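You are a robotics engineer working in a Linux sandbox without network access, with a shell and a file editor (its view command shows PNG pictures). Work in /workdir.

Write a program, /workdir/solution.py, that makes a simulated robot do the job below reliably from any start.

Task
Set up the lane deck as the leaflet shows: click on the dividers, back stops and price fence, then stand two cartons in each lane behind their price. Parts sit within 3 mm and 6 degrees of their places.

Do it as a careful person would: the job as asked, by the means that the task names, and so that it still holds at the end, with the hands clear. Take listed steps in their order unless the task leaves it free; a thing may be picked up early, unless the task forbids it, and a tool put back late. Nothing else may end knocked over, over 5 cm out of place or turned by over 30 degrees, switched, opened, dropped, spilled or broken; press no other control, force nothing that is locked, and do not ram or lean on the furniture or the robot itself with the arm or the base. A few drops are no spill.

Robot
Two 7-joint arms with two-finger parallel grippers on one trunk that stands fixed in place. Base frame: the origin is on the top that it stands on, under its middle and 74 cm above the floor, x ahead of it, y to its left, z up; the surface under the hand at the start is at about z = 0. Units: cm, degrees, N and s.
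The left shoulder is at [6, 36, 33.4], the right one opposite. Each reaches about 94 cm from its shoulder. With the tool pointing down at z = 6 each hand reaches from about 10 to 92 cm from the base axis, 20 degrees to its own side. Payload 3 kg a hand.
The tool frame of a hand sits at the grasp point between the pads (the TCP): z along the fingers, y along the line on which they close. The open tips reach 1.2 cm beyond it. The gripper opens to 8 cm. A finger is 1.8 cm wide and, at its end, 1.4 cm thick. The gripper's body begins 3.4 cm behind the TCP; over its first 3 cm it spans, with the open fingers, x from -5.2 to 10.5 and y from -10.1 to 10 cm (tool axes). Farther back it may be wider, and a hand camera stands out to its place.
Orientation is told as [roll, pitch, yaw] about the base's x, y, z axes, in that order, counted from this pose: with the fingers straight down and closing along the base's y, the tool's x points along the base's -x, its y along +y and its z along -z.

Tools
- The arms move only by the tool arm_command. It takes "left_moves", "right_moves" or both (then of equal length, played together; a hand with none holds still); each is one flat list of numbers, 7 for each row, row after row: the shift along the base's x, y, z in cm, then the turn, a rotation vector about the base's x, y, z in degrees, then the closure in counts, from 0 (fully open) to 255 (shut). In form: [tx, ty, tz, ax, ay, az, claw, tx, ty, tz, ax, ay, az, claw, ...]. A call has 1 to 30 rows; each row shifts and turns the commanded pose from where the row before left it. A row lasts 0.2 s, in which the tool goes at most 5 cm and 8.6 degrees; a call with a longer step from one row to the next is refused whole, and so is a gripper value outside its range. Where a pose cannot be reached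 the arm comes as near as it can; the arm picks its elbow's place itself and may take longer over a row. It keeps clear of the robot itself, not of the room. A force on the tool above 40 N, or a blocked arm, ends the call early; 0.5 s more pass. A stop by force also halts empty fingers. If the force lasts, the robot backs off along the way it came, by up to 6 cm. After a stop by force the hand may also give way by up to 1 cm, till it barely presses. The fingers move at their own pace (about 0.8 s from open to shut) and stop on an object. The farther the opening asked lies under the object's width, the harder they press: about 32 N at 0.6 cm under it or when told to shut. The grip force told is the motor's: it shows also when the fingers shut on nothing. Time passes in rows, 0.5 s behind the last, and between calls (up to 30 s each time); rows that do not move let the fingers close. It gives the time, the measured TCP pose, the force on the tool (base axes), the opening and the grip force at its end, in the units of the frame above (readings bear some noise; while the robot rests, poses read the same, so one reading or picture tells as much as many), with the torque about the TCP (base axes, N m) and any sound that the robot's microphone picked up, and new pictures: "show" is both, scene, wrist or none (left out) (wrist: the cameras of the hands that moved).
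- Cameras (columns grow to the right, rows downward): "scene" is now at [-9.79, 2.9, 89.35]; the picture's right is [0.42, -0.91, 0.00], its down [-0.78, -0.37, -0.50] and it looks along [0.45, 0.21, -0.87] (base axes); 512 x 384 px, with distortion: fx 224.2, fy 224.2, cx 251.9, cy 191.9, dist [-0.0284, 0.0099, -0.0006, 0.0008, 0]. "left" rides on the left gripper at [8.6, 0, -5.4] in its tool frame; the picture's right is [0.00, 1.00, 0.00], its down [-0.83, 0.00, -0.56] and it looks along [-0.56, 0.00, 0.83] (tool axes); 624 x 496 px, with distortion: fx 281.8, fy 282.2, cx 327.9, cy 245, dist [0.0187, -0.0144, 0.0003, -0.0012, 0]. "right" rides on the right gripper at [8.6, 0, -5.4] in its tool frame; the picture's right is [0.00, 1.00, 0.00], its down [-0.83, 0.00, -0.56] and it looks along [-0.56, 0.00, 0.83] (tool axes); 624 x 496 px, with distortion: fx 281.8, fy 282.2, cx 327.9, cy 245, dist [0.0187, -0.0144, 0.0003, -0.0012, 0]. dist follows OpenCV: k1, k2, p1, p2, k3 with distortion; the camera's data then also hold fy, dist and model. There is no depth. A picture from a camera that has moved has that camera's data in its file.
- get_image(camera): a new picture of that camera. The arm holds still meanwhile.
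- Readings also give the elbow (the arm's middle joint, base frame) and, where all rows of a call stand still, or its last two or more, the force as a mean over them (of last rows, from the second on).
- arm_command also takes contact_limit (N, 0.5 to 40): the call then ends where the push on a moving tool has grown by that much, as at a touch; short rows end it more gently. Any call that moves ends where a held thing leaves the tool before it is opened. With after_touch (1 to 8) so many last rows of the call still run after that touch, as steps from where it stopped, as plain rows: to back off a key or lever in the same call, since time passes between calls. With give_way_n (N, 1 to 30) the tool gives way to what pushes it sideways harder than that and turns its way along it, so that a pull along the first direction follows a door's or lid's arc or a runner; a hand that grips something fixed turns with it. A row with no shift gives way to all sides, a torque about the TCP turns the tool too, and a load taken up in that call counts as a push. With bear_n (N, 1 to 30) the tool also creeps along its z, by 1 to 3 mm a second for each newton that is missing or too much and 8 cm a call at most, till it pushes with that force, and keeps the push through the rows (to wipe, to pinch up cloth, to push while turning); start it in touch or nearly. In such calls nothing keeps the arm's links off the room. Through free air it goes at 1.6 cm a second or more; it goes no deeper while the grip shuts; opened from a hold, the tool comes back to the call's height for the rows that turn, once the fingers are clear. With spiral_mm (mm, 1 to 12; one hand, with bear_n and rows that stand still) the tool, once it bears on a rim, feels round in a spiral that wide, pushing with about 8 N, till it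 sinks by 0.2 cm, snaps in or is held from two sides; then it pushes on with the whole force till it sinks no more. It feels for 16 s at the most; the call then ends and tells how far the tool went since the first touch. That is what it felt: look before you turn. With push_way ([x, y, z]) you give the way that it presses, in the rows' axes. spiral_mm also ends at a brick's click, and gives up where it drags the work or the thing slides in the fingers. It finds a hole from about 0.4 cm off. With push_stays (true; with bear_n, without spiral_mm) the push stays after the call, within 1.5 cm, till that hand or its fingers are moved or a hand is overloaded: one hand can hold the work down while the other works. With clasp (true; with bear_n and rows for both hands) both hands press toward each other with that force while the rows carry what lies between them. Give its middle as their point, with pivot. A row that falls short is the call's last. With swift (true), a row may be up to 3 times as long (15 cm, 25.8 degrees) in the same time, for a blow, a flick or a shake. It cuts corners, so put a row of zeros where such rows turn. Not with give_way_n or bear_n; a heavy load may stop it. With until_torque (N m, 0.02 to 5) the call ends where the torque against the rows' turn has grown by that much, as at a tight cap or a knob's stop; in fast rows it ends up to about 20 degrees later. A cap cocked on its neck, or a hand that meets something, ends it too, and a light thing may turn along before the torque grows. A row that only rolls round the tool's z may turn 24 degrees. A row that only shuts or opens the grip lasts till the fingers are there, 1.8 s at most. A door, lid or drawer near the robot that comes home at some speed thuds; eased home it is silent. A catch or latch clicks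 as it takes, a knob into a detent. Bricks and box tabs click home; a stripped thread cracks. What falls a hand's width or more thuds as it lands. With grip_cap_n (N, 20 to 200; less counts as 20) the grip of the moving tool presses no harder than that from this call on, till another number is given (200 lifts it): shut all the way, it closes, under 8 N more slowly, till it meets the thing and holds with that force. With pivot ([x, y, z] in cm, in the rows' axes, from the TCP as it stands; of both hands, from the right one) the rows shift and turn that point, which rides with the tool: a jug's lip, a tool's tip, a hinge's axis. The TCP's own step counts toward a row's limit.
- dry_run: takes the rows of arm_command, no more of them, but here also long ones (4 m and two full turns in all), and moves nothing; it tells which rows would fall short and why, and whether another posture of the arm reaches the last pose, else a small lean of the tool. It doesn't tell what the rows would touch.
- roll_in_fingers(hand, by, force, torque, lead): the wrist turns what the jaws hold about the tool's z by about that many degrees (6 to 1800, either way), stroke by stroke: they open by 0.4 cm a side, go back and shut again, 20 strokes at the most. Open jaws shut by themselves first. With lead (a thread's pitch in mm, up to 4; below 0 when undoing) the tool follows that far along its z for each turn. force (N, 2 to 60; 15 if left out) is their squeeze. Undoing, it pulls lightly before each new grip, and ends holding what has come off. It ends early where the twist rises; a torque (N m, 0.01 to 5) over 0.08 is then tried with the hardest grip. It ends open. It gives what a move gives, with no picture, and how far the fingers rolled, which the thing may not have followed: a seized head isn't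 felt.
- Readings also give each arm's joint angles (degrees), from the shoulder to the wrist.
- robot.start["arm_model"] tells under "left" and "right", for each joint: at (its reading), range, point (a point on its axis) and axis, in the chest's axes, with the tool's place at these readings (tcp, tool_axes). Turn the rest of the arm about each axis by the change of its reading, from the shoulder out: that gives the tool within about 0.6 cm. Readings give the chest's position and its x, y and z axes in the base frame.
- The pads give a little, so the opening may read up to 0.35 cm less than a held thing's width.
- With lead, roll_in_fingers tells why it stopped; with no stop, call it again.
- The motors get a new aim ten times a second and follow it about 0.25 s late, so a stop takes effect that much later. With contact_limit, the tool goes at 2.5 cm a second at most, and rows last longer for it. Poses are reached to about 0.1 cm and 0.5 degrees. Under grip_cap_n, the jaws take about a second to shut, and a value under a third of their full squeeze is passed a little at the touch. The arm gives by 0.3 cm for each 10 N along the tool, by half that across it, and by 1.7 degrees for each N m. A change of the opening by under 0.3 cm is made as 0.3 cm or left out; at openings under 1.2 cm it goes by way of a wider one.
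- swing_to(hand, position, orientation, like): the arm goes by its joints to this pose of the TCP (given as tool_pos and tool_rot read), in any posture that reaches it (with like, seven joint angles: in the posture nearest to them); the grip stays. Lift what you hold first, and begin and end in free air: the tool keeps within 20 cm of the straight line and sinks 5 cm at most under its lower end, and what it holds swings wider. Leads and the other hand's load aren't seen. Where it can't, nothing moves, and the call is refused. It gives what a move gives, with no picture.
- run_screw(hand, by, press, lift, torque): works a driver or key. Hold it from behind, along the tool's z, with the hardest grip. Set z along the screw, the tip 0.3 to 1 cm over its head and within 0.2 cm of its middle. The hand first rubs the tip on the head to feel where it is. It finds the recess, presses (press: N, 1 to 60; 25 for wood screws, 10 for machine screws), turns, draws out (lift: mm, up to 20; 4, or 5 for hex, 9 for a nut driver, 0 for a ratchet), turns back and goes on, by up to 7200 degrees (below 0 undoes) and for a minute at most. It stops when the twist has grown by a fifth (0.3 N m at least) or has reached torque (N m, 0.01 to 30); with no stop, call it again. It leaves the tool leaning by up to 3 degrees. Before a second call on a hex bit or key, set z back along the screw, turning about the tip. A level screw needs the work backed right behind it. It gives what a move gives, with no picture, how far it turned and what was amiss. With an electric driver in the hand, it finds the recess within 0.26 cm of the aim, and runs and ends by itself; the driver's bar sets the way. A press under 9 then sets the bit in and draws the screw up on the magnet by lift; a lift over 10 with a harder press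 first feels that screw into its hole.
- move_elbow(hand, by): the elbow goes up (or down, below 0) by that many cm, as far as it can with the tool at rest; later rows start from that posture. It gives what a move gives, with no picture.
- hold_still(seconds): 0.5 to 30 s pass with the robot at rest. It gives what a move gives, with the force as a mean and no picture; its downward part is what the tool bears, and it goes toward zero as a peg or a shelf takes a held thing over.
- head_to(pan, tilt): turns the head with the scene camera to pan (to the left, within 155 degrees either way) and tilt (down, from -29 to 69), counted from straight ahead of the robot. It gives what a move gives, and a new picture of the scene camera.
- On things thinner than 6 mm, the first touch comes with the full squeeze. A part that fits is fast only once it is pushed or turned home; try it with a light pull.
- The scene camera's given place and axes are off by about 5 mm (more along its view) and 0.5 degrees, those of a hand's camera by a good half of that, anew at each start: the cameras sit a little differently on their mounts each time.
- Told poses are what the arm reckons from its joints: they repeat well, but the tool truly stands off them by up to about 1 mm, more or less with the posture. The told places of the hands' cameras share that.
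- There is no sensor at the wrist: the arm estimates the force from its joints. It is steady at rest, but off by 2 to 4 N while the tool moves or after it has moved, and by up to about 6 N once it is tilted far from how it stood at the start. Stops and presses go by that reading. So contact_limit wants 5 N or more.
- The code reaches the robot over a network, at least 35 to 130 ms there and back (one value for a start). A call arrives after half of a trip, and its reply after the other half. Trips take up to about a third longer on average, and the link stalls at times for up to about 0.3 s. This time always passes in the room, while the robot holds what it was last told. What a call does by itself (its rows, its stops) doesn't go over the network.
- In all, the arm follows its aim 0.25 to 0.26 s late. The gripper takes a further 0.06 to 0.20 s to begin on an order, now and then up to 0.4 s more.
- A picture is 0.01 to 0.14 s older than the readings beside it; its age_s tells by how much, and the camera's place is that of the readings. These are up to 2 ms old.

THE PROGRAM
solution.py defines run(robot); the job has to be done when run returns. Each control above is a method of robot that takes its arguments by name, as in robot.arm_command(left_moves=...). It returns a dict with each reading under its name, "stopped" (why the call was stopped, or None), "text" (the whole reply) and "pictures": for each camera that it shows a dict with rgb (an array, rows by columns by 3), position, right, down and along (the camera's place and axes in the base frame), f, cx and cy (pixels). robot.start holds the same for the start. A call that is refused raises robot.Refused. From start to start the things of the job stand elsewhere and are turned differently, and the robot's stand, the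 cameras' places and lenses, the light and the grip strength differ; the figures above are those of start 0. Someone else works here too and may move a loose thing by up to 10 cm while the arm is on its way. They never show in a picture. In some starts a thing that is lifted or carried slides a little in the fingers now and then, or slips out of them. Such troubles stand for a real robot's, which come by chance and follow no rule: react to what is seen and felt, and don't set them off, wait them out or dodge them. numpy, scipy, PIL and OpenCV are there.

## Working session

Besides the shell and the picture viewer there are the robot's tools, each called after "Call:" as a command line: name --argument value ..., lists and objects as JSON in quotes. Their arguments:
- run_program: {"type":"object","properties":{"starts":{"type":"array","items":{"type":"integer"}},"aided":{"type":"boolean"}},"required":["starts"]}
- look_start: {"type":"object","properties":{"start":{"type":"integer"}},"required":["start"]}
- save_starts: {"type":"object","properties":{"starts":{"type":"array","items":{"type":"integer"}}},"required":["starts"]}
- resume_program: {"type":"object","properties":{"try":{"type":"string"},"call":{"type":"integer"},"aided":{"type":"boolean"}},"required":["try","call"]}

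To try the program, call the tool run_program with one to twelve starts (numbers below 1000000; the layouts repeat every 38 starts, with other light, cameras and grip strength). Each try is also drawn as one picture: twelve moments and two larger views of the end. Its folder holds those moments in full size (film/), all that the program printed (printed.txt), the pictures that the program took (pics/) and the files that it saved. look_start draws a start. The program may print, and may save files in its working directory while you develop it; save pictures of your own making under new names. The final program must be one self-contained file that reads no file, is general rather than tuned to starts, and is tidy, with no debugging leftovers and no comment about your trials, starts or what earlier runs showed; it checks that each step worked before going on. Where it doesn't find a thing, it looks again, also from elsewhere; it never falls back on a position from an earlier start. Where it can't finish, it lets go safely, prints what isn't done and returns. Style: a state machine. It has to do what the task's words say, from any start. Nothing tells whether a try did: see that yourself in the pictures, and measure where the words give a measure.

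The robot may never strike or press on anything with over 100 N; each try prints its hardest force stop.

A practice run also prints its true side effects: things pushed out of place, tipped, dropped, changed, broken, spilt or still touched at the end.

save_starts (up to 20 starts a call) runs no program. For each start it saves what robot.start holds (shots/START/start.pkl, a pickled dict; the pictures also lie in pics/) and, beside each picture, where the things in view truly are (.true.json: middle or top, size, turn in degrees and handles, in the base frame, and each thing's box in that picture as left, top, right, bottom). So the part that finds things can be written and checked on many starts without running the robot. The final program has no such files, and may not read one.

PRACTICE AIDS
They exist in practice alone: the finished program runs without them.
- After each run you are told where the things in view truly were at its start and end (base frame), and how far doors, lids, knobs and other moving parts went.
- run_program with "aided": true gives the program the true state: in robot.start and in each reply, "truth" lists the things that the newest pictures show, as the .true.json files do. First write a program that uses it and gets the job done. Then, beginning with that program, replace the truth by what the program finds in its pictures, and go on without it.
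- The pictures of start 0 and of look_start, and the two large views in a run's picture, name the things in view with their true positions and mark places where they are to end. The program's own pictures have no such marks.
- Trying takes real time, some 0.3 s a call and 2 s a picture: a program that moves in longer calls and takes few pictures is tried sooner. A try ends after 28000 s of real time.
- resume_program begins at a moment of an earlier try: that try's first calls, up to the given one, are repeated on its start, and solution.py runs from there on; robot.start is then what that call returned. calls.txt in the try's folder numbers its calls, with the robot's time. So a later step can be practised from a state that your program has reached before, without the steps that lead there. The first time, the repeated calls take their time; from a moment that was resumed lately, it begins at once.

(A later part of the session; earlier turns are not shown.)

```bash
cd /workdir && cat src/d_arm.py src/e_plan.py
```

```text
# ---------------------------------------------------------------------------------------- the arms

TOOL_DOWN = np.diag([-1.0, 1.0, -1.0, 1.0])
CAMERA_ON_TOOL = pose((8.6, 0, -5.4), unit(np.array([[0, 1, 0], [-0.83, 0, -0.56], [-0.56, 0, 0.83]])).T)
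FULL_OPENING = 8.0
HAND_BODY = np.array([
    box(-2.1, 2.1, -10.4, 10.4, -10.3, -3.3),       # palm
    box(-5.4, 3.3, -2.0, 2.0, -10.3, -4.2),         # block beside the palm
    box(7.3, 11.5, -2.4, 2.4, -8.5, -4.4),          # camera
    box(2.0, 8.0, -1.2, 1.2, -10.3, -6.0),          # its stalk
    box(-5.5, 5.5, -5.5, 5.5, -29.0, -10.3)])       # flange and wrist


def finger_boxes(opening):
    half = opening / 2
    return np.array([box(-wide, wide, side * (half + inner), side * (half + outer), *span)
                     for side in (1, -1)
                     for wide, inner, outer, span in ((0.9, 0.0, 1.45, (0.0, 1.25)), (1.0, 0.0, 1.85, (-1.0, 0.0)),
                                                      (1.1, 0.1, 2.6, (-3.4, -1.0)))])


def hand_boxes(opening):
    return np.concatenate([finger_boxes(opening), HAND_BODY])


def tool_pose(position, roll_pitch_yaw):
    return pose(position, Rotation.from_euler('xyz', roll_pitch_yaw, degrees=True).as_matrix()) @ TOOL_DOWN


def yaw_and_lean(tools):
    """Splits tool orientations into a turn about the vertical and a lean (rotation vector) before it."""
    quaternion = Rotation.from_matrix((tools @ TOOL_DOWN)[..., :3, :3]).as_quat()
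    yaw = 2 * np.degrees(np.arctan2(quaternion[..., 2], quaternion[..., 3]))
    upright = Rotation.from_rotvec(np.multiply.outer(yaw, (0, 0, 1)), degrees=True)
    return yaw, (upright.inv() * Rotation.from_quat(quaternion)).as_rotvec(degrees=True)


class Chain:
    """The kinematics of one arm."""

    def __init__(self, model, start):
        chest = pose(start['chest position'], np.array(start['chest axes']).T)
        self.zero, self.limits = np.array(model['at']), np.array(model['range'])
        self.points = moved(chest, model['point'])
        self.axes = unit(np.array(model['axis']) @ chest[:3, :3].T)
        self.tool = chest @ pose(model['tcp'], np.array(model['tool_axes']).T)
        self.shoulder = self.points[0]
        self.sense = np.sign(self.axes[0, 2])

    def forward(self, joints):
        """The tool's pose and the joints' points and axes, for rows of joint angles."""
        angles = np.radians(joints - self.zero)[..., None, None]
        turn, place = np.eye(3), np.zeros((len(joints), 3))
        points, axes = [], []
        for index, (point, axis) in enumerate(zip(self.points, self.axes)):
            cross = np.cross(np.eye(3), axis)
            points.append(place + turn @ point)
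            turn = turn @ (np.eye(3) + np.sin(angles[:, index]) * cross + (1 - np.cos(angles[:, index])) * (cross @ cross))
            place = points[-1] - turn @ point
            axes.append(turn @ axis)
        frames = np.tile(np.eye(4), (len(joints), 1, 1))
        frames[:, :3, :3], frames[:, :3, 3] = turn, place
        return frames @ self.tool, np.stack(points, 1), np.stack(axes, 1)

    def bearing(self, tools):
        """The direction from the shoulder to the wrist."""
        wrist = tools[..., :3, 3] - 20 * tools[..., :3, 2] - self.shoulder
        return np.degrees(np.arctan2(wrist[..., 1], wrist[..., 0]))

    def solve(self, tools, seeds=None):
        """Joint angles with the elbow up for these poses, and the strain of each (inf: out of reach)."""
        tools = np.asarray(tools)
        low, high = self.limits[:, 0] + 4, self.limits[:, 1] - 4
        if seeds is None:
            bearing = self.bearing(tools)
            seeds = np.tile([0.0, 15, 0, 120, 0, 45, 0], (len(tools), 1))
            seeds[:, 0] = self.sense * bearing
            seeds[:, 6] = wrap(self.sense * (bearing - yaw_and_lean(tools)[0]), self.limits[6].mean())
        joints = np.clip(seeds, low, high)
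        for iteration in range(36):
            reached, points, axes = self.forward(joints)
            turn = Rotation.from_matrix(tools[:, :3, :3] @ reached[:, :3, :3].transpose(0, 2, 1)).as_rotvec()
            error = np.c_[tools[:, :3, 3] - reached[:, :3, 3], 20 * turn]
            jacobian = np.concatenate([np.cross(axes, reached[:, None, :3, 3] - points), 20 * axes], 2)
            jacobian = np.radians(jacobian.transpose(0, 2, 1))
            pull = 0.5 * (np.clip(joints, low + 6, high - 6) - joints)
            pull[:, 2] -= 0.08 * joints[:, 2]
            pull *= iteration < 30
            rest = error[..., None] - jacobian @ pull[..., None]
            gram = jacobian @ jacobian.transpose(0, 2, 1) + 3e-4 * np.eye(6)
            step = pull + (jacobian.transpose(0, 2, 1) @ np.linalg.solve(gram, rest))[..., 0]
            joints = np.clip(joints + step / np.maximum(1, np.abs(step).max(1, keepdims=True) / 15), low, high)
        margin = np.minimum(joints - low, high - joints)
        margin[:, 3] = np.minimum(2 * margin[:, 3], joints[:, 3] - 35)
        drop = np.maximum(0, self.shoulder[2] + 12 - points[:, 3, 2])
        strain = (np.maximum(0, 1 - margin / 20) ** 2).sum(1) * 3 + (joints[:, 2] / 45) ** 2 + (drop / 8) ** 2
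        return joints, np.where((np.linalg.norm(error, axis=1) < 0.05) & (margin[:, 3] >= 0), strain, np.inf)

    def link_boxes(self, joints):
        """Boxes round the upper arm, the forearm and the wrist."""
        _, points, axes = self.forward(joints)
        wrist_end = points[:, 6] + axes[:, 6] * ((points[:, 5] - points[:, 6]) * axes[:, 6]).sum(1, keepdims=True)
        links = ((points[:, 1], points[:, 3], axes[:, 3], 8.0), (points[:, 3], points[:, 4], axes[:, 3], 8.5),
                 (points[:, 5], wrist_end, axes[:, 5], 6.0))
        boxes = np.tile(np.eye(4), (len(joints), len(links), 1, 1))
        for index, (first, second, across, radius) in enumerate(links):
            along = unit(second - first)
            columns = ((second - first) / 2 + 5.5 * along, radius * across, radius * np.cross(along, across))
            boxes[:, index, :3] = np.stack(columns + ((first + second) / 2,), axis=2)
        return boxes

    def sweep(self, first, second, first_joints, second_joints):
        """Poses from one to the other, round the shoulder and the way that the wrist can turn."""
        ends = np.array([first, second])
        yaw, lean = yaw_and_lean(ends)
        yaw = wrap(yaw, self.bearing(ends) - self.sense * np.array([first_joints[6], second_joints[6]]))
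        way = np.linspace(*ends[:, :3, 3], 400) - self.shoulder
        radius = np.hypot(way[:, :1], way[:, 1:2])
        way[:, :2] *= np.maximum(1, np.linspace(*np.minimum(radius[[0, -1]], 38), 400) / radius)
        gone = np.r_[0, np.cumsum(np.linalg.norm(np.diff(way, axis=0), axis=1) + 1e-9)]
        turns = np.c_[yaw, lean]
        count = math.ceil(max(gone[-1] / 3.8, np.linalg.norm(turns[1] - turns[0]) / 7.5, 1))
        places = np.transpose([np.interp(np.linspace(0, gone[-1], count + 1), gone, column) for column in way.T])
        return [shift(*self.shoulder + place) @ spin(z=turn[0]) @ spin(*turn[1:]) @ TOOL_DOWN
                for place, turn in zip(places, np.linspace(*turns, count + 1))][1:]


def line(first, second, pace=3.8):
    """Poses on the straight way from one to the other, one for each row."""
    step = step_between(first, second)
    length, angle = apart(first, second)
    count = math.ceil(max(length / pace, angle / (2 * pace)) - 1e-3)
    return [pose(first[:3, 3] + share * step[:3], (spin(*share * step[3:]) @ first)[:3, :3])
            for share in np.linspace(0, 1, count + 1)[1:]]


class Arm:
    """One arm with its gripper and its camera."""

    def __init__(self, robot, name, readings):
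        self.robot, self.name, self.readings = robot, name, readings
        self.chain = Chain(robot.start['arm_model'][name], robot.start)
        self.side = np.sign(self.chain.shoulder[1])
        self.rest = tool_pose(self.chain.shoulder + (6, 38 * self.side, 6), (0, 0, 70 * self.side))
        self.claw = 0
        self.mount, self.table = np.eye(4), None

    def read(self, what):
        return np.array(self.readings[f'{self.name}_{what}'], float)

    @property
    def tool(self):
        return tool_pose(self.read('tool_pos'), self.read('tool_rot'))

    @property
    def joints(self):
        return self.read('joint angles')

    @property
    def opening(self):
        return float(self.read('gripper_width'))

    def boxes(self):
        return np.concatenate([self.tool @ hand_boxes(self.opening), self.chain.link_boxes(self.joints[None])[0]])

    def rows(self, path):
        return [[*step_between(a, b).tolist(), self.claw] for a, b in zip([self.tool, *path], path)]

    def send(self, rows, **options):
        reply = self.robot.arm_command(**{f'{self.name}_moves': sum(rows, [])}, **options)
        self.readings.update(reply)
        return reply

    def follow(self, path, **options):
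        """Goes along the poses; false if the arm was stopped on the way."""
        rows = self.rows(path)
        return not any(self.send(rows[at:at + 30], **options)['stopped'] for at in range(0, len(rows), 30))

    def can_follow(self, path):
        corners = np.unique(np.linspace(0, len(path) - 1, 30).round().astype(int))
        try:
            reply = self.robot.dry_run(**{f'{self.name}_moves': sum(self.rows([path[at] for at in corners]), [])})
        except self.robot.Refused:
            return False
        return 'every row is in reach' in reply['text']

    def set_opening(self, opening):
        """Sets the opening that the fingers go to with the next rows."""
        self.claw = int(np.clip(round(255 * (1 - opening / FULL_OPENING)), 0, 255))

    def move_fingers(self, opening):
        self.set_opening(opening)
        self.send([[0.0] * 6 + [self.claw]])

    def settle(self, target):
        """Trims away what the arm has fallen short of a pose that it is nearly at."""
        for _ in range(3):
            if np.less(apart(self.tool, target), (0.03, 0.12)).all():
                break
            self.follow(line(self.tool, target, 1.0))

    def press(self, home):
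        """Pushes down on the pose, harder and harder; true once a snap is heard."""
        self.send(self.rows(line(self.tool, raised(home, 0.3), 0.2)))
        if self.tool[2, 3] - home[2, 3] > 0.48:
            return False
        for count in (5, 1, 1, 1):
            reply = self.send([[0.0, 0.0, -0.16, 0.0, 0.0, 0.0, self.claw]] * count)
            if 'snap' in str(reply.get('heard')) or reply['stopped']:
                return not reply['stopped']
        return False

    def straighten(self):
        """Brings the elbow back over the hand."""
        joints = self.chain.solve([self.tool], self.joints[None])[0][0]
        if np.abs(joints - self.joints).max() > 15:
            try:
                self.readings.update(self.robot.swing_to(
                    hand=self.name, position=self.read('tool_pos').tolist(), orientation=self.read('tool_rot').tolist(),
                    like=joints.tolist()))
            except self.robot.Refused:
                print(f'the {self.name} elbow stays where it is')

    def picture(self):
        picture = self.robot.get_image(camera=self.name)['pictures'][self.name]
        view = View(picture, self.mount, self.tool @ hand_boxes(self.opening)[:7])
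        if self.table is not None:
            classify(view, self.table)
        return view


# ---------------------------------------------------------------------------------------- planning

X, Y, Z = np.eye(3)
TABLE_BOX = box(-60, 140, -130, 130, -5, 0)
WALL_BOX = box(39, 60, -130, 100, 0, 150)
APPROACH = 5.0


class Grip:
    """A way to hold a part: the tool's pose in the part's frame, and the openings that go with it."""

    def __init__(self, tool, width, cost):
        self.tool, self.width, self.cost = tool, width, cost
        self.before, self.after = max(width + 1.3, 2.0), max(width + 0.7, 1.4)
        self.hand_before, self.hand_after = hand_boxes(self.before), hand_boxes(self.after)


def grips(kind, across, width, points, leans=range(-45, 46, 15), towards=-Z):
    """Grips that close along one axis at points (x, y, z, cost), leaning about that axis."""
    found = []
    for (*point, cost), lean, closing in itertools.product(points, leans, (across, -across)):
        fingers = moved(spin(*lean * across), towards)
        tool = pose(point, np.array([np.cross(closing, fingers), closing, fingers]).T)
        found.append(Grip(tool, width, cost + (lean / 30) ** 2))
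    gaps = clearance([grip.tool @ grip.hand_after for grip in found], kind.shape.boxes)
    return [grip for grip, gap in zip(found, gaps) if gap > 0.1]


GRIPS = {
    DIVIDER: grips(DIVIDER, Y, 0.3, [(x, 0, z, abs(x) / 2 + z - 3.1) for x in (0, -2, 2, -4, 4) for z in (3.1, 3.6, 4.1)]),
    STOP: grips(STOP, X, 0.4, [(-1.1, 0, 5.0, 0), (-1.1, 0, 5.5, 0.4)], range(-30, 31, 15))
    + grips(STOP, Y, 4.2, [(-1.1, 0, 5.4, 1.0), (-1.1, 0, 5.8, 1.4)]),
    FENCE: grips(FENCE, X, 0.3, [(-0.65, y, z, z - 2.9) for y in (-1.6, 1.6) for z in (2.9, 3.4)], range(-30, 31, 15))}
for carton, (_, depth, height) in zip(CARTONS, LANES):
    GRIPS[carton] = (grips(carton, Y, CARTON_WIDTH, [(0, 0, height - down, 1.3 - down) for down in (1.3, 0.7, 0.2)])
                     + grips(carton, X, depth, [(0, 0, height - down, 2.3 - down) for down in (1.3, 0.0)]))


class Place:
    """Where one part belongs."""

    def __init__(self, name, kind, frame):
        self.name, self.kind, self.frame = name, kind, frame


def leaflet_steps(deck):
    """The places, step by step as the leaflet has them; low cartons go first, to leave the fingers room."""
    def place(name, kind, x, y):
        return Place(name, kind, deck @ shift(x, y, DECK_TOP))

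    def row(name, ahead):
        return [place(f'{name} {CARTONS[lane].name}', CARTONS[lane],
                      LANE_FRONT + (ahead + 1) * LANE_PLAY / 3 + (ahead + 0.5) * LANES[lane][1], LANE_Y[lane])
                for lane in np.argsort([height for _, _, height in LANES])]

    return [[place(f'divider {at + 1}', DIVIDER, 0, y) for at, y in enumerate(DIVIDER_Y)][::-1],
            [place(f'back stop {at + 1}', STOP, x, y) for at, (x, y) in enumerate(zip(STOP_X, LANE_Y))][::-1],
            [place('price fence', FENCE, FENCE_X, 0)], row('rear', 1), row('front', 0)]


class Move:
    """One part's way, in one hand, to a goal: its place, or a spot on the table."""

    def __init__(self, arm, thing, grip, goal, place=None, cost=0.0):
        self.arm, self.thing, self.grip, self.goal, self.place, self.cost = arm, thing, grip, goal, place, cost
        self.hold = grip.tool
        self.tries = 0

    @property
    def body(self):
        """The boxes of the hand and its load, in the tool's frame."""
        return np.concatenate([hand_boxes(self.grip.width), inverse(self.hold) @ self.thing.kind.shape.boxes])


def raised(frame, height):
    return shift(z=height) @ frame


class Room:
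    """What stands where, and the ways between."""

    def __init__(self, arms, deck):
        self.deck, self.things = deck, []
        self.fixtures = [Thing(HEAD_POLE, shift()), *(Thing(ARM_FOOT, shift(*arm.chain.shoulder[:2])) for arm in arms)]
        self.columns = [shift(*arm.chain.shoulder[:2]) @ box(-7, 7, -7, 7, 0, 22) for arm in arms]
        self.clutter = [deck @ box(-25, 39, -55, 50, 0, 9), deck @ box(22, 39, -35, 35, 0, 27), deck @ box(-30, 39, -130, -55, 0, 20)]

    def others(self, thing=None):
        return [other for other in self.things + self.fixtures if other is not thing]

    def obstacles(self, without=None):
        return np.concatenate([[TABLE_BOX, self.deck @ WALL_BOX, self.deck @ DECK_BOX, *self.clutter, *self.columns],
                               *(other.boxes for other in self.others(without))])

    @staticmethod
    def reach_costs(arm, tools, hands, obstacles, margin=0.12):
        """What it costs the arm to come down to each of these poses with these hand boxes (inf: it can't)."""
        tools, hands = np.array(tools), np.array(hands)
        costs = np.zeros(len(tools))
        for height in (0, APPROACH):
            left = np.flatnonzero(np.isfinite(costs))
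            gaps = clearance(raised(tools[left], height)[:, None] @ hands[left], obstacles, far=1.0)
            costs[left] += np.where(gaps > margin, 2 * (1 - gaps) ** 2, np.inf)
            left = np.flatnonzero(np.isfinite(costs))
            if len(left):
                joints, strain = arm.chain.solve(raised(tools[left], height))
                gaps = clearance(arm.chain.link_boxes(joints)[:, 1:], obstacles, far=0.1)
                costs[left] += np.where(gaps > 0, strain / 2, np.inf)
        return costs

    @staticmethod
    def route(arm, start, goal, body, obstacles, margin, joints=None):
        """The lowest way up, across and down on which the boxes of the body keep the margin, or None."""
        def gaps(path):
            return clearance(np.array(path)[:, None] @ body, obstacles, far=margin + 0.1)

        least = min(0.3, gaps([start, goal]).min()) - 0.1
        for floor in np.arange(min(start[2, 3], goal[2, 3]), 50, 1.0):
            ends = [raised(end, max(0, floor - end[2, 3])) for end in (start, goal)]
            if gaps(ends).min() < margin:
                continue
            first = arm.chain.solve(ends[:1], None if joints is None else joints[None])[0][0]
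            across = arm.chain.sweep(*ends, first, arm.chain.solve(ends[1:])[0][0])
            between = [pose((a[:3, 3] + b[:3, 3]) / 2, b[:3, :3]) for a, b in zip([ends[0], *across], across)]
            if gaps(across + between).min() < margin:
                continue
            path = line(start, ends[0], 2.0) + across + line(ends[1], goal, 2.0)
            angles, strain = arm.chain.solve(path)
            if gaps(path).min() > least and np.isfinite(strain).all() and \
                    clearance(arm.chain.link_boxes(angles)[:, 1:], obstacles, far=0.1).min() > 0:
                return path
        return None

    def hover(self, move):
        """The tool's pose over the goal at which the load is still clear of all round it."""
        heights = np.arange(1.8, 14, 0.5)
        gaps = clearance([raised(move.goal, height) @ move.thing.kind.shape.boxes for height in heights], self.obstacles(move.thing))
        return raised(move.goal @ move.hold, heights[np.argmax(gaps > 1.0)])

    def moves(self, arms, thing, goals, place=None, goal_costs=0.0):
        """The moves that take the thing to one of the goals, the cheapest first."""
        obstacles, options, found = self.obstacles(thing), GRIPS[thing.kind], []
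        for arm in arms:
            take = self.reach_costs(arm, [thing.frame @ grip.tool for grip in options], [grip.hand_before for grip in options], obstacles)
            take += [grip.cost for grip in options]
            chosen = [at for at in np.argsort(take)[:max(12, 300 // len(goals))] if np.isfinite(take[at])]
            if chosen:
                put = self.reach_costs(arm, [goal @ options[at].tool for at in chosen for goal in goals],
                                       [options[at].hand_after for at in chosen for _ in goals], obstacles)
                costs = put.reshape(len(chosen), -1) + take[chosen, None] + goal_costs
                found += [Move(arm, thing, options[chosen[row]], goals[column], place, costs[row, column])
                          for row, column in np.argwhere(np.isfinite(costs))]
        return sorted(found, key=lambda move: move.cost)

    def spots(self, thing):
        """Poses in which the thing may stand on the free table, and how awkward each is."""
        spots = [(x, y, yaw) for x in (-14, -6, 2, 9, 15) for y in range(-42, 43, 6) for yaw in range(-180, 180, 45)]
        frames = np.array([self.deck @ shift(x, y) @ spin(z=yaw) for x, y, yaw in spots])
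        gaps = clearance(frames[:, None] @ thing.kind.shape.boxes, self.obstacles(thing)[1:], far=6)
        costs = (np.linalg.norm(frames[:, :3, 3] - thing.middle, axis=1) / 20 + (6 - gaps) / 2
                 + np.abs(np.array(spots)[:, 2]) / 180 + [abs(y) / 30 for _, y, _ in spots])
        best = [at for at in np.argsort(costs) if gaps[at] > 2][:120]
        return frames[best], costs[best]

    def sights(self, arm, target, distance, pitch, yaw):
        """Poses of the tool from which its camera looks at the target, those nearest the wish first."""
        options = grid(pitch + np.arange(-30, 31, 10), (-20, 0, 20), yaw + np.arange(-45, 46, 15)).reshape(-1, 3)
        tools = Rotation.from_euler('yxz', options, degrees=True).as_matrix()
        tools = np.array([pose(rotation=rotation) for rotation in tools]) @ TOOL_DOWN
        cameras = tools @ CAMERA_ON_TOOL
        tools[:, :3, 3] = target - distance * cameras[:, :3, :3] @ unit(np.array([0, -0.16, 1])) - cameras[:, :3, 3]
        costs = self.reach_costs(arm, tools, [hand_boxes(FULL_OPENING)] * len(tools), self.obstacles())
        costs += (((options - (pitch, 0, yaw)) / (15, 15, 25)) ** 2).sum(1)
        costs[clearance(tools[:, None] @ hand_boxes(FULL_OPENING), self.obstacles()) < 2.5] = np.inf
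        return [tools[at] for at in np.argsort(costs)[:5] if np.isfinite(costs[at])]
```

```bash
cd /workdir && cat src/f_job.py dev/hooks.py dev/common.py dev/data.py
```

```text
# ---------------------------------------------------------------------------------------- the job

IN_HAND = np.array([0.6, 0.03, 0.6, 0.3, 8.0, 0.3])
WHOLE_TABLE = (-26, -52), (36, 48)


class Job:
    """The state machine: each state is a method that returns the next state, or None at the end."""

    def __init__(self, robot):
        self.robot, self.readings = robot, dict(robot.start)
        self.arms = [Arm(robot, name, self.readings) for name in ('left', 'right')]
        self.room = self.move = None
        self.steps, self.views = [], []
        self.inspected = 0
        self.setbacks = 0

    def run(self):
        state = self.clear_view
        while state and self.setbacks < 40:
            state = state()
        self.finish()

    # ---- helpers

    def other(self, arm):
        return self.arms[arm is self.arms[0]]

    def open_places(self, step):
        return [place for place in step if not any(thing.place is place for thing in self.room.things)]

    def travel(self, arm, goal, opening=FULL_OPENING):
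        """Takes the empty hand to the goal, with the other arm out of the way."""
        if goal is not arm.rest:
            self.park(self.other(arm))
        body = hand_boxes(max(opening, arm.opening))
        start = arm.tool
        path = next(filter(None, (self.room.route(arm, start, goal, body, self.room.obstacles(), margin, arm.joints)
                                  for margin in (2.9, 1.0))), None)
        if path is None or not arm.can_follow(path):
            return False
        arm.set_opening(opening)
        return arm.follow(path)

    def park(self, arm):
        if apart(arm.tool, arm.rest)[0] > 5 and self.travel(arm, arm.rest):
            arm.straighten()

    def look(self, arm, x, y, distance, pitch=20, yaw=0):
        """A view of a spot given in the deck's frame, or None."""
        for tool in self.room.sights(arm, moved(self.room.deck, (x, y, 1)), distance, pitch, yaw):
            if self.travel(arm, tool):
                return arm.picture()
        return None

    def nearer_arm(self, x, y):
        spot = moved(self.room.deck, (x, y, 0))
        return min(self.arms, key=lambda arm: np.linalg.norm(spot - arm.chain.shoulder) - 25 * (apart(arm.tool, arm.rest)[0] > 5))

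    def update(self, views, low, high):
        """Brings the things up to date with the views, and looks between low and high for those missing."""
        room = self.room
        for thing in list(room.things):
            near, others = best_views(thing, views), room.others(thing)
            if agreement(thing, near, others)[1] < 0.7:
                continue
            seen = refine(thing, near, others, ANYHOW / 3 if thing.place else ON_TABLE)
            score = agreement(seen, near, others)[0]
            if score < 0.45:
                print(f'a {thing.kind.name} is no longer where it was')
                room.things.remove(thing)
            elif thing.place and seen.is_at(thing.place.frame, 0.25, 4):
                continue
            else:
                thing.frame, thing.place = seen.frame, None
        if self.missing():
            volume = Volume(views, room.deck, low, high, room.others())
            for kind, count in self.missing().items():
                for thing in search(kind, volume, views, room.others(), count):
                    room.things.append(refine(thing, best_views(thing, views), room.others()))

    def missing(self):
        counts = {kind: kind.count - sum(thing.kind is kind for thing in self.room.things) for kind in KINDS}
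        return {kind: count for kind, count in counts.items() if count}

    def setback(self, text, state):
        print(text)
        self.setbacks += 1
        return state

    # ---- states: finding things

    def clear_view(self):
        for arm in self.arms:
            high = raised(arm.tool, max(0, 40 - arm.tool[2, 3]))
            arm.follow(line(arm.tool, high) + arm.chain.sweep(high, arm.rest, arm.joints, arm.chain.solve([arm.rest])[0][0]))
            arm.straighten()
        return self.locate_deck

    def locate_deck(self):
        pan, tilt = self.robot.start['head pan, tilt']
        for turn, dip in ((0, 0), (15, -8), (-15, -8), (35, 0), (-35, 0)):
            deck = find_deck(View(self.robot.head_to(pan=pan + turn, tilt=tilt + dip)['pictures']['scene']))
            if deck is not None:
                self.room = Room(self.arms, deck)
                return self.calibrate_cameras
        return self.setback('the deck was not found', None)

    def calibrate_cameras(self):
        """Looks at the studs from several sides with each hand, and on the way at that hand's side of the table."""
        studs, self.views = [], []
        for arm in self.arms[::-1]:
            arm.mount, arm.table = np.eye(4), None
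            close = [self.look(arm, -1, y, distance + 3 * self.setbacks, pitch, yaw)
                     for y, distance, pitch, yaw in ((0, 34, 25, 0), (6, 27, 15, -60), (-6, 27, 15, 60), (0, 25, 5, 0))]
            studs.insert(0, list(filter(None, close)))
            self.views.insert(0, studs[0] + self.survey(arm))
        result = calibrate(studs, self.room.deck)
        if result is None:
            return self.setback('the studs were not made out', self.locate_deck if self.setbacks < 2 else None)
        self.room.deck, mounts = result
        self.steps = leaflet_steps(self.room.deck)
        for arm, mount, views in zip(self.arms, mounts, self.views):
            for view in views:
                view.frame = view.told @ mount
            arm.mount, arm.table = mount, table_colour(views, self.room.deck)
            for view in views:
                classify(view, arm.table)
        self.views = sum(self.views, [])
        return self.take_stock

    def survey(self, arm):
        spots = [(10, 0, 10), (14, 18, 10), (14, 40, 15), (-5, 46, 30), (-8, 30, 35), (-5, 16, 30)]
        return list(filter(None, [self.look(arm, x, y * arm.side, 38, pitch) for x, y, pitch in spots]))

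    def take_stock(self):
        room = self.room
        leaflet = find_leaflet(self.views, room.deck)
        room.fixtures.append(Thing(LEAFLET, leaflet) if leaflet is not None else Thing(LEAFLET, room.deck @ shift(20)))
        self.update(self.views, *WHOLE_TABLE)
        room.clutter = find_clutter(self.views, room.deck, room.others())
        return self.search_table if self.missing() else self.choose

    def search_near(self):
        """Looks round the spot at which a part was lost."""
        x, y, _ = moved(inverse(self.room.deck), self.lost_at)
        arm = self.nearer_arm(x, y)
        views = list(filter(None, [self.look(arm, min(x + ahead, 22), y + aside, 30, pitch)
                                   for ahead, aside, pitch in ((0, 0, 30), (-2, 10, 15), (-2, -10, 15))]))
        self.update(views, np.maximum((x - 20, y - 20), WHOLE_TABLE[0]), np.minimum((x + 20, y + 20), WHOLE_TABLE[1]))
        return self.search_table if self.missing() else self.choose

    def search_table(self):
        self.update([view for arm in self.arms for view in self.survey(arm)], *WHOLE_TABLE)
        for kind, count in self.missing().items():
            self.setback(f'{count} {kind.name} not found', None)
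        return self.choose

    def lose(self, text, thing):
        self.lost_at = thing.middle
        self.room.things.remove(thing)
        return self.setback(f'{thing.kind.name}: {text}', self.search_near)

    def inspect(self):
        """Looks at the deck to see that all that was put there sits at its place."""
        arm = self.nearer_arm(0, 0)
        views = list(filter(None, [self.look(arm, -2, y, 30, pitch) for y, pitch in ((9, 25), (0, 5), (-9, 25))]))
        self.update(views, (-25, -32), (22, 32))
        self.inspected = sum(len(step) - len(self.open_places(step)) for step in self.steps)
        return self.search_table if self.missing() else self.choose

    # ---- states: moving a part

    def choose(self):
        done = 0
        for step in self.steps:
            places = self.open_places(step)
            if len(places) == len(step) and done != self.inspected:
                return self.inspect
            if places:
                self.move = self.plan(places)
                return self.take if self.move else self.setback(f'no way to set the {places[0].name}', None)
            done += len(step)
        return self.inspect if done != self.inspected else None

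    def plan(self, places):
        """A move to one of the places or, failing that, to a spot from which one can be reached."""
        room = self.room
        for place in places:
            loose = [thing for thing in room.things if thing.kind is place.kind and not thing.place]
            moves = [move for thing in loose for move in room.moves(self.arms, thing, place.kind.twins(place.frame), place)]
            for move in moves:
                move.cost += np.linalg.norm(move.thing.middle - place.frame[:3, 3]) / 15 + (apart(move.arm.tool, move.arm.rest)[0] < 5)
            move = next(filter(self.feasible, sorted(moves, key=lambda move: move.cost)[:12]), None)
            if move:
                return move
            for thing in loose:
                spots, costs = room.spots(thing)
                for move in room.moves(self.arms, thing, spots, None, costs)[:200:8]:
                    start, thing.frame = thing.frame, move.goal
                    onward = room.moves(self.arms, thing, place.kind.twins(place.frame), place)
                    thing.frame = start
                    if onward and not thing.is_at(move.goal, 3, 20) and self.feasible(move):
                        return move
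        return None

    def feasible(self, move):
        arm, room = move.arm, self.room
        grasp = move.thing.frame @ move.hold
        over = raised(grasp, APPROACH)
        come = room.route(arm, arm.tool, over, move.grip.hand_before, room.obstacles(), 1.0, arm.joints)
        carry = come and room.route(arm, grasp, room.hover(move), move.body, room.obstacles(move.thing), 1.0)
        return bool(carry) and arm.can_follow(come + [grasp] * 3 + carry + [move.goal @ move.hold] * 3)

    def take(self):
        """Looks at the part from just above it, and grips it."""
        move, room = self.move, self.room
        arm, thing, others = move.arm, move.thing, room.others(move.thing)
        views = []
        if thing.kind is FENCE:
            views = list(filter(None, [self.look(arm, *moved(inverse(room.deck), thing.middle)[:2], 26, 15)]))
        if not self.travel(arm, raised(thing.frame @ move.hold, APPROACH), move.grip.before):
            return self.lose('the hand did not get there', thing)
        views.append(arm.picture())
        seen = refine(thing, views, others)
        if agreement(seen, views[-1:], others)[0] < 0.5 or not seen.is_at(thing.frame, 0.8, 8):
            return self.lose('it is not where it was seen', thing)
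        thing.frame = seen.frame
        grasp = thing.frame @ move.hold
        if not arm.follow(line(arm.tool, raised(grasp, 3), 1.0) + line(raised(grasp, 3), grasp, 0.5), contact_limit=8):
            arm.follow(line(arm.tool, raised(grasp, APPROACH)))
            return self.lose('the fingers met something', thing)
        arm.settle(grasp)
        arm.move_fingers(0)
        if abs(arm.opening - move.grip.width + 0.05) > 0.2 + 0.03 * move.grip.width:
            self.let_go(move)
            return self.lose('the grip missed it', thing)
        move.hold = inverse(thing.frame) @ arm.tool
        return self.carry

    def holds(self, move):
        return abs(move.arm.opening - move.grip.width + 0.05) < 0.2 + 0.03 * move.grip.width

    def let_go(self, move):
        move.arm.move_fingers(move.grip.after)
        move.arm.follow(line(move.arm.tool, raised(move.arm.tool, APPROACH), 1.5))

    def dropped(self):
        move = self.move
        move.thing.frame = move.arm.tool @ inverse(move.hold)
        self.let_go(move)
        return self.lose('it slipped from the fingers', move.thing)

    def carry(self):
        move, room = self.move, self.room
        arm = move.arm
        path = room.route(arm, arm.tool, room.hover(move), move.body, room.obstacles(move.thing), 1.0, arm.joints)
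        if path is None:
            move.thing.frame = arm.tool @ inverse(move.hold)
            self.let_go(move)
            return self.lose('no way to carry it', move.thing)
        arrived = arm.follow(path)
        if not self.holds(move) or not arrived:
            return self.dropped
        return self.aim

    def aim(self):
        """Sees how the part sits in the fingers, and where the studs are from here."""
        move, room = self.move, self.room
        arm, others = move.arm, room.others(move.thing)
        view = arm.picture()
        seen = refine(Thing(move.thing.kind, arm.tool @ inverse(move.hold)), [view], others, IN_HAND, arm.tool)
        move.hold = inverse(seen.frame) @ arm.tool
        move.target = deck_offset(view, room.deck, others + [seen]) @ move.goal @ move.hold
        return self.click if move.place and move.thing.kind not in CARTONS else self.stand

    def click(self):
        move = self.move
        arm = move.arm
        ready = raised(move.target, STUD_HEIGHT + 0.3)
        arm.follow(line(arm.tool, ready, 0.5), contact_limit=8)
        arm.settle(ready)
        heard = arm.press(move.target)
        if heard and arm.tool[2, 3] - move.target[2, 3] < 0.2:
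            return self.release
        arm.follow(line(arm.tool, self.room.hover(move), 0.5))
        move.tries += 1
        if not self.holds(move):
            return self.dropped
        return self.setback(f'the {move.place.name} did not click', self.aim if move.tries < 3 else None)

    def stand(self):
        move = self.move
        arm = move.arm
        over = raised(move.target, arm.tool[2, 3] - move.target[2, 3])
        arm.settle(over)
        arm.follow(line(arm.tool, raised(move.target, 1.2), 0.5), contact_limit=7)
        arm.settle(raised(move.target, 1.2))
        arm.follow(line(arm.tool, raised(move.target, -0.03), 0.3), contact_limit=7)
        if arm.tool[2, 3] - move.target[2, 3] < 0.3:
            return self.release
        arm.follow(line(arm.tool, over, 1.0))
        move.tries += 1
        return self.setback(f'the {move.thing.kind.name} met something', self.aim if move.tries < 3 else None)

    def release(self):
        move = self.move
        move.thing.frame, move.thing.place = move.goal, move.place
        self.let_go(move)
        return self.choose

    def finish(self):
        if self.room:
            for arm in self.arms:
                self.park(arm)
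        left = [place.name for step in self.steps for place in self.open_places(step)]
        print('not done: ' + ', '.join(left) if left else 'the lane deck is set up' if self.steps else 'nothing is done')


def run(robot):
    Job(robot).run()


# ======== development hooks (never part of the final file)
import pickle as _pk, builtins as _b, time as _t, traceback as _tb
np.set_printoptions(suppress=True, linewidth=250, precision=2)
_notes = open('notes.txt', 'w'); _msgs = []; _pics = []
def note(*a): _b.print(*a, file=_notes, flush=True)
def print(*a): note('PRINT', *a); _msgs.append(' '.join(map(str, a)))
class _Spy:
    def __init__(s, r): s._r = r; s.start = r.start; s.Refused = r.Refused; s.n = 0; s.job = None
    def __getattr__(s, name):
        f = getattr(s._r, name)
        def call(**kw):
            s.n += 1
            try: r = f(**kw)
            except s.Refused as e: note('  #%d %s REFUSED %s' % (s.n, name, e)); raise
            if name == 'dry_run':
                if 'every row is in reach' not in r['text']: note('  #%d dry_run %s' % (s.n, r['text'][:400].replace('\n', ' ')))
            elif name in ('get_image', 'head_to'):
                h = kw.get('camera', 'scene'); j = s.job; a = j.arms[h == 'right']; p = dict(r['pictures'][h])
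                p['rgb'] = cv2.imencode('.png', p['rgb'])[1]
                _pics.append(dict(n=s.n, name=s.state if h != 'scene' else 'scene', arm=h, pic=p, tool=a.tool, opening=a.opening, truth=r.get('truth'), mount=a.mount, table=a.table,
                                  deck=j.room and j.room.deck, things=j.room and [(t.kind.name, t.frame.copy(), t.place and t.place.name) for t in j.room.others()],
                                  move=j.move and (j.room.things.index(j.move.thing) if j.move.thing in j.room.things else -1, j.move.hold, j.move.goal, j.move.arm.name)))
                note('  #%d picture %d %s' % (s.n, len(_pics) - 1, h))
            else:
                h = kw.get('hand') or ('left' if 'left_moves' in kw else 'right')
                note('  #%d %s %s rows=%d t=%.1f' % (s.n, name[:5], h, len(kw.get(h + '_moves', [])) // 7, r['time']), r[h + '_tool_pos'], r[h + '_tool_rot'], 'F', r[h + '_ft_force'], 'w', r[h + '_gripper_width'],
                     'q', np.round(r[h + '_joint angles']).astype(int).tolist(), *(['HEARD', r['heard']] if r.get('heard') else []), *(['STOPPED', r['stopped']] if r['stopped'] else []))
            return r
        return call
def _wrap(name):
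    f = getattr(Job, name)
    def g(self):
        self.robot.state = name; t = _t.process_time(); m = self.move; before = m and m.hold
        note('STATE', name); out = f(self); m = self.move
        if name == 'choose' and out == self.take: note('  PLAN', m.arm.name, m.thing.kind.name, m.thing.middle, '->', m.place and m.place.name, m.goal[:3, 3], 'grip', m.grip.tool[:3, 3], m.grip.width, 'z', m.grip.tool[:3, 2], 'cost %.1f' % m.cost, 'cpu %.1f' % (_t.process_time() - t))
        if name == 'aim' and hasattr(m, 'target'): note('  AIM', m.thing.kind.name, 'slide', step_between(inverse(before), inverse(m.hold)), 'deck', step_between(m.goal @ m.hold, m.target))
        return out
    setattr(Job, name, g)
for _n in ('clear_view locate_deck calibrate_cameras take_stock search_near search_table inspect choose take dropped carry aim click stand release hand_over put_aside').split():
    if hasattr(Job, _n): _wrap(_n)
_agreement = agreement
def agreement(thing, views, others):
    r = _agreement(thing, views, others); import sys
    who = sys._getframe(1).f_code.co_name
    if who in ('take', 'aim', 'update', 'see_in_hand'): note('   agree', who, thing.kind.name, thing.middle, '%.2f %.2f' % r, 'at place' if thing.place else '')
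    return r
def run(robot):
    spy = _Spy(robot); job = Job(spy); spy.job = job; spy.state = ''
    try: job.run()
    except Exception: note(_tb.format_exc()); _msgs.append('CRASH ' + _tb.format_exc()[-500:])
    finally:
        _pk.dump(_pics, open('log.pkl', 'wb'))
        _b.print(' | '.join(_msgs)[-700:], 'cpu %.0f' % _t.process_time())
import pickle,glob,time,sys,os
def load_src(g,parts):
    for f in parts: exec(compile(open('/workdir/src/%s.py'%f).read(),f,'exec'),g)
    g['np'].set_printoptions(suppress=True,linewidth=200,precision=2)
def L(f): return pickle.load(open(f,'rb'))
def mont(ims,cols,scale=1,out='/workdir/tmp/m.png'):
    import cv2,numpy as np
    ims=[cv2.resize(np.uint8(np.clip(i,0,255)),None,fx=scale,fy=scale,interpolation=cv2.INTER_AREA if scale<1 else cv2.INTER_CUBIC) for i in ims]
    ims=[i if i.ndim==3 else np.dstack([i]*3) for i in ims]
    h=max(i.shape[0] for i in ims);w=max(i.shape[1] for i in ims)
    ims=[cv2.copyMakeBorder(i,0,h-i.shape[0],0,w-i.shape[1],0) for i in ims]
    while len(ims)%cols: ims.append(np.zeros_like(ims[0]))
    cv2.imwrite(out,np.vstack([np.hstack(ims[i:i+cols]) for i in range(0,len(ims),cols)])[:,:,::-1])
from dev.common import *
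load_src(globals(),['a_geometry','b_deck','c_shapes','c_sight','d_arm'])
SH={'lane divider':DIVIDER_SHAPE,'back stop':STOP_SHAPE,'price fence':FENCE_SHAPE,**{n+' carton':s for (n,_,_),s in zip(LANES,CARTON_SHAPES)}}
def truth_of(log):
    out={}
    for e in log:
        t=e.get('truth') or []
        if isinstance(t,dict): t=t.get('things',[])
        for o in t: out[(o['name'],tuple(o.get('centre',o.get('top',()))))]=o
    return list(out.values())
def tpose(o): return shift(o['centre'][0],o['centre'][1],0)@spin(z=o['yaw']+90)
def views_of(log,cal):
    return [View(e['pic'],cal[1][e['arm']=='right'],e['tool']@hand_boxes(e['opening'])[:7]) for e in log if e['name']!='scene']
KN=dict(zip(SH,[DIVIDER,STOP,FENCE,*CARTONS]))
def fixtures(V,deck): return [Thing(LEAFLET,find_leaflet(V,deck)),Thing(ARM_FOOT,shift(6,36)),Thing(ARM_FOOT,shift(6,-36)),Thing(HEAD_POLE,shift())]
def classified(log,cal):
    V=views_of(log,cal); arms=[e['arm'] for e in log if e['name']!='scene']
    for a in ('left','right'):
        own=[v for v,b in zip(V,arms) if a==b]; t=table_colour(own,cal[0])
        for v in own: classify(v,t)
    return V
PAL=np.array([(255,0,0),(160,0,255),(0,200,200),(255,140,0),(255,255,255),(0,90,0),(255,255,0),(70,70,110)],np.float32)
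def draw(v,things,s=1,crop=None):
    im=np.uint8(cv2.resize(v.rgb,None,fx=s,fy=s,interpolation=cv2.INTER_CUBIC).clip(0,255)).copy()
    for t in things:
        p,n,o=visible_edges(t,v,[x for x in things if x is not t])
        for u,k in zip((v.project(p)+.5)*s-.5,o): cv2.circle(im,tuple(np.int32(np.round(u*16))),8,(0,255,0) if k else (255,0,255),-1,cv2.LINE_AA,4)
    return im
def err(t,o):
    d=[step_between(tpose(o),f) for f in t.kind.twins(t.frame)]; return min(d,key=lambda x:np.linalg.norm(x[3:]))
```

View /workdir/start0/pics/000_scene.png

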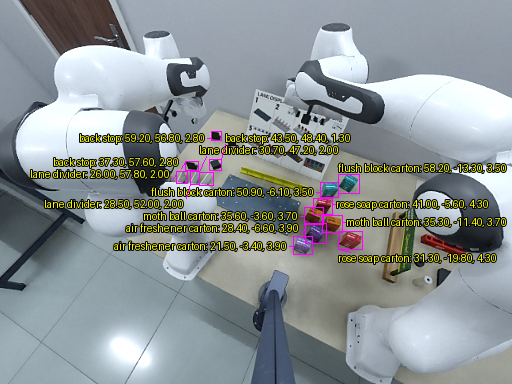

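Call:
run_program --starts '[1,14]' --aided true

```text
start 1: the program ran to its end; ended at 580 s after 505 calls; force stops 9, the hardest at 61 N; side effects: none; picture: runs/010_start1/film.png
truly, at the start (base frame, cm): rose soap carton middle [42.0, -27.7, 4.3], turned -7.0 degrees; rose soap carton middle [41.7, -37.0, 4.3], turned -8.0 degrees; air freshener carton middle [24.4, -26.4, 3.9], turned -98.0 degrees; air freshener carton middle [25.3, -34.3, 3.9], turned -117.0 degrees; flush block carton middle [56.1, -16.4, 3.5], turned -126.0 degrees; flush block carton middle [59.3, -32.3, 3.5], turned -86.0 degrees; moth ball carton middle [31.8, -22.7, 3.7], turned -87.0 degrees; moth ball carton middle [33.8, -35.2, 3.7], turned -85.0 degrees; lane divider middle [28.8, 43.3, 2.0], turned -83.0 degrees; lane divider middle [29.4, 36.5, 2.0], turned -87.0 degrees; lane divider middle [31.6, 30.8, 2.0], turned -92.0 degrees; lane divider middle [33.1, 26.5, 2.0], turned -94.0 degrees; lane divider middle [34.5, 22.4, 2.0], turned -91.0 degrees; back stop middle [41.2, 38.3, 2.8], turned -114.0 degrees; back stop middle [45.6, 16.8, 2.8], turned -97.0 degrees; back stop middle [44.5, 28.2, 2.8], turned -108.0 degrees
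truly, at the end (base frame, cm): rose soap carton middle [31.4, 12.6, 5.7], turned -90.0 degrees; rose soap carton middle [41.7, -37.0, 4.3], turned -8.0 degrees; air freshener carton middle [31.9, 5.0, 5.3], turned -90.0 degrees; air freshener carton middle [25.3, -34.3, 3.9], turned -117.0 degrees; flush block carton middle [32.8, -2.6, 4.9], turned 89.0 degrees; flush block carton middle [46.0, -11.5, 1.8], turned 71.0 degrees; moth ball carton middle [31.7, -10.5, 5.1], turned -90.0 degrees; moth ball carton middle [33.8, -35.2, 3.7], turned -85.0 degrees; lane divider middle [33.4, 16.4, 3.4], turned -90.0 degrees; lane divider middle [33.4, 8.7, 3.4], turned -90.0 degrees; lane divider middle [33.4, 1.0, 3.4], turned -90.0 degrees; lane divider middle [33.4, -6.7, 3.4], turned -90.0 degrees; lane divider middle [33.4, -14.4, 3.4], turned -90.0 degrees; back stop middle [35.1, 4.8, 4.2], turned -90.0 degrees; back stop middle [34.7, -10.6, 4.2], turned -90.0 degrees; back stop middle [35.9, -2.8, 4.2], turned -91.0 degrees
the flush block carton met something | the flush block carton met something | the flush block carton met something | not done: rear flush block carton, rear moth ball carton, front flush block carton, front moth ball carton, front air freshener carton, front rose soap carton cpu 48

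start 14: the program ran to its end; ended at 846 s after 697 calls; force stops 0; side effects: none; picture: runs/010_start14/film.png
truly, at the start (base frame, cm): rose soap carton middle [42.3, -23.4, 4.3], turned 143.0 degrees; rose soap carton middle [55.8, -30.0, 4.3], turned -75.0 degrees; air freshener carton middle [25.6, -23.6, 3.9], turned -94.0 degrees; air freshener carton middle [13.4, -22.7, 3.9], turned -85.0 degrees; flush block carton middle [48.8, -20.0, 3.5], turned -90.0 degrees; flush block carton middle [37.5, -43.3, 3.5], turned -99.0 degrees; moth ball carton middle [35.0, -24.5, 3.7], turned -111.0 degrees; moth ball carton middle [33.6, -34.9, 3.7], turned 9.0 degrees; lane divider middle [39.8, 43.0, 2.0], turned -93.0 degrees; lane divider middle [28.3, 37.7, 2.0], turned -104.0 degrees; lane divider middle [34.1, 32.2, 2.0], turned -91.0 degrees; lane divider middle [26.6, 26.6, 2.0], turned -89.0 degrees; lane divider middle [32.4, 22.9, 2.0], turned -86.0 degrees; back stop middle [55.9, 26.7, 2.8], turned -103.0 degrees; back stop middle [44.2, 25.9, 2.8], turned -91.0 degrees; back stop middle [62.5, 29.3, 2.8], turned -115.0 degrees
truly, at the end (base frame, cm): rose soap carton middle [42.3, -23.4, 4.3], turned 143.0 degrees; rose soap carton middle [55.8, -30.0, 4.3], turned -75.0 degrees; air freshener carton middle [25.6, -23.6, 3.9], turned -94.0 degrees; air freshener carton middle [13.4, -22.7, 3.9], turned -85.0 degrees; flush block carton middle [48.8, -20.0, 3.5], turned -90.0 degrees; flush block carton middle [37.5, -43.3, 3.5], turned -99.0 degrees; moth ball carton middle [35.0, -24.5, 3.7], turned -111.0 degrees; moth ball carton middle [33.6, -34.9, 3.7], turned 9.0 degrees; lane divider middle [33.4, -6.7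, 3.4], turned -90.0 degrees; lane divider middle [33.4, 16.4, 3.4], turned -90.0 degrees; lane divider middle [33.4, 8.7, 3.4], turned 90.0 degrees; lane divider middle [33.4, 1.0, 3.4], turned -90.0 degrees; lane divider middle [33.4, -14.4, 3.4], turned 90.0 degrees; back stop middle [55.9, 26.7, 2.8], turned -103.0 degrees; back stop middle [29.7, -10.5, 2.7], turned -88.0 degrees; back stop middle [62.5, 29.3, 2.8], turned -115.0 degrees
the divider 2 did not click | divider: it is not where it was seen | the divider 5 did not click | the back stop 4 did not click | the back stop 4 did not click | the back stop 4 did not click | not done: back stop 4, back stop 3, back stop 2, back stop 1, price fence, rear flush block carton, rear moth ball carton, rear air freshener carton, rear rose soap carton, front flush block carton, front moth ball carton, front air freshener carton, front rose soap carton cpu 69
```

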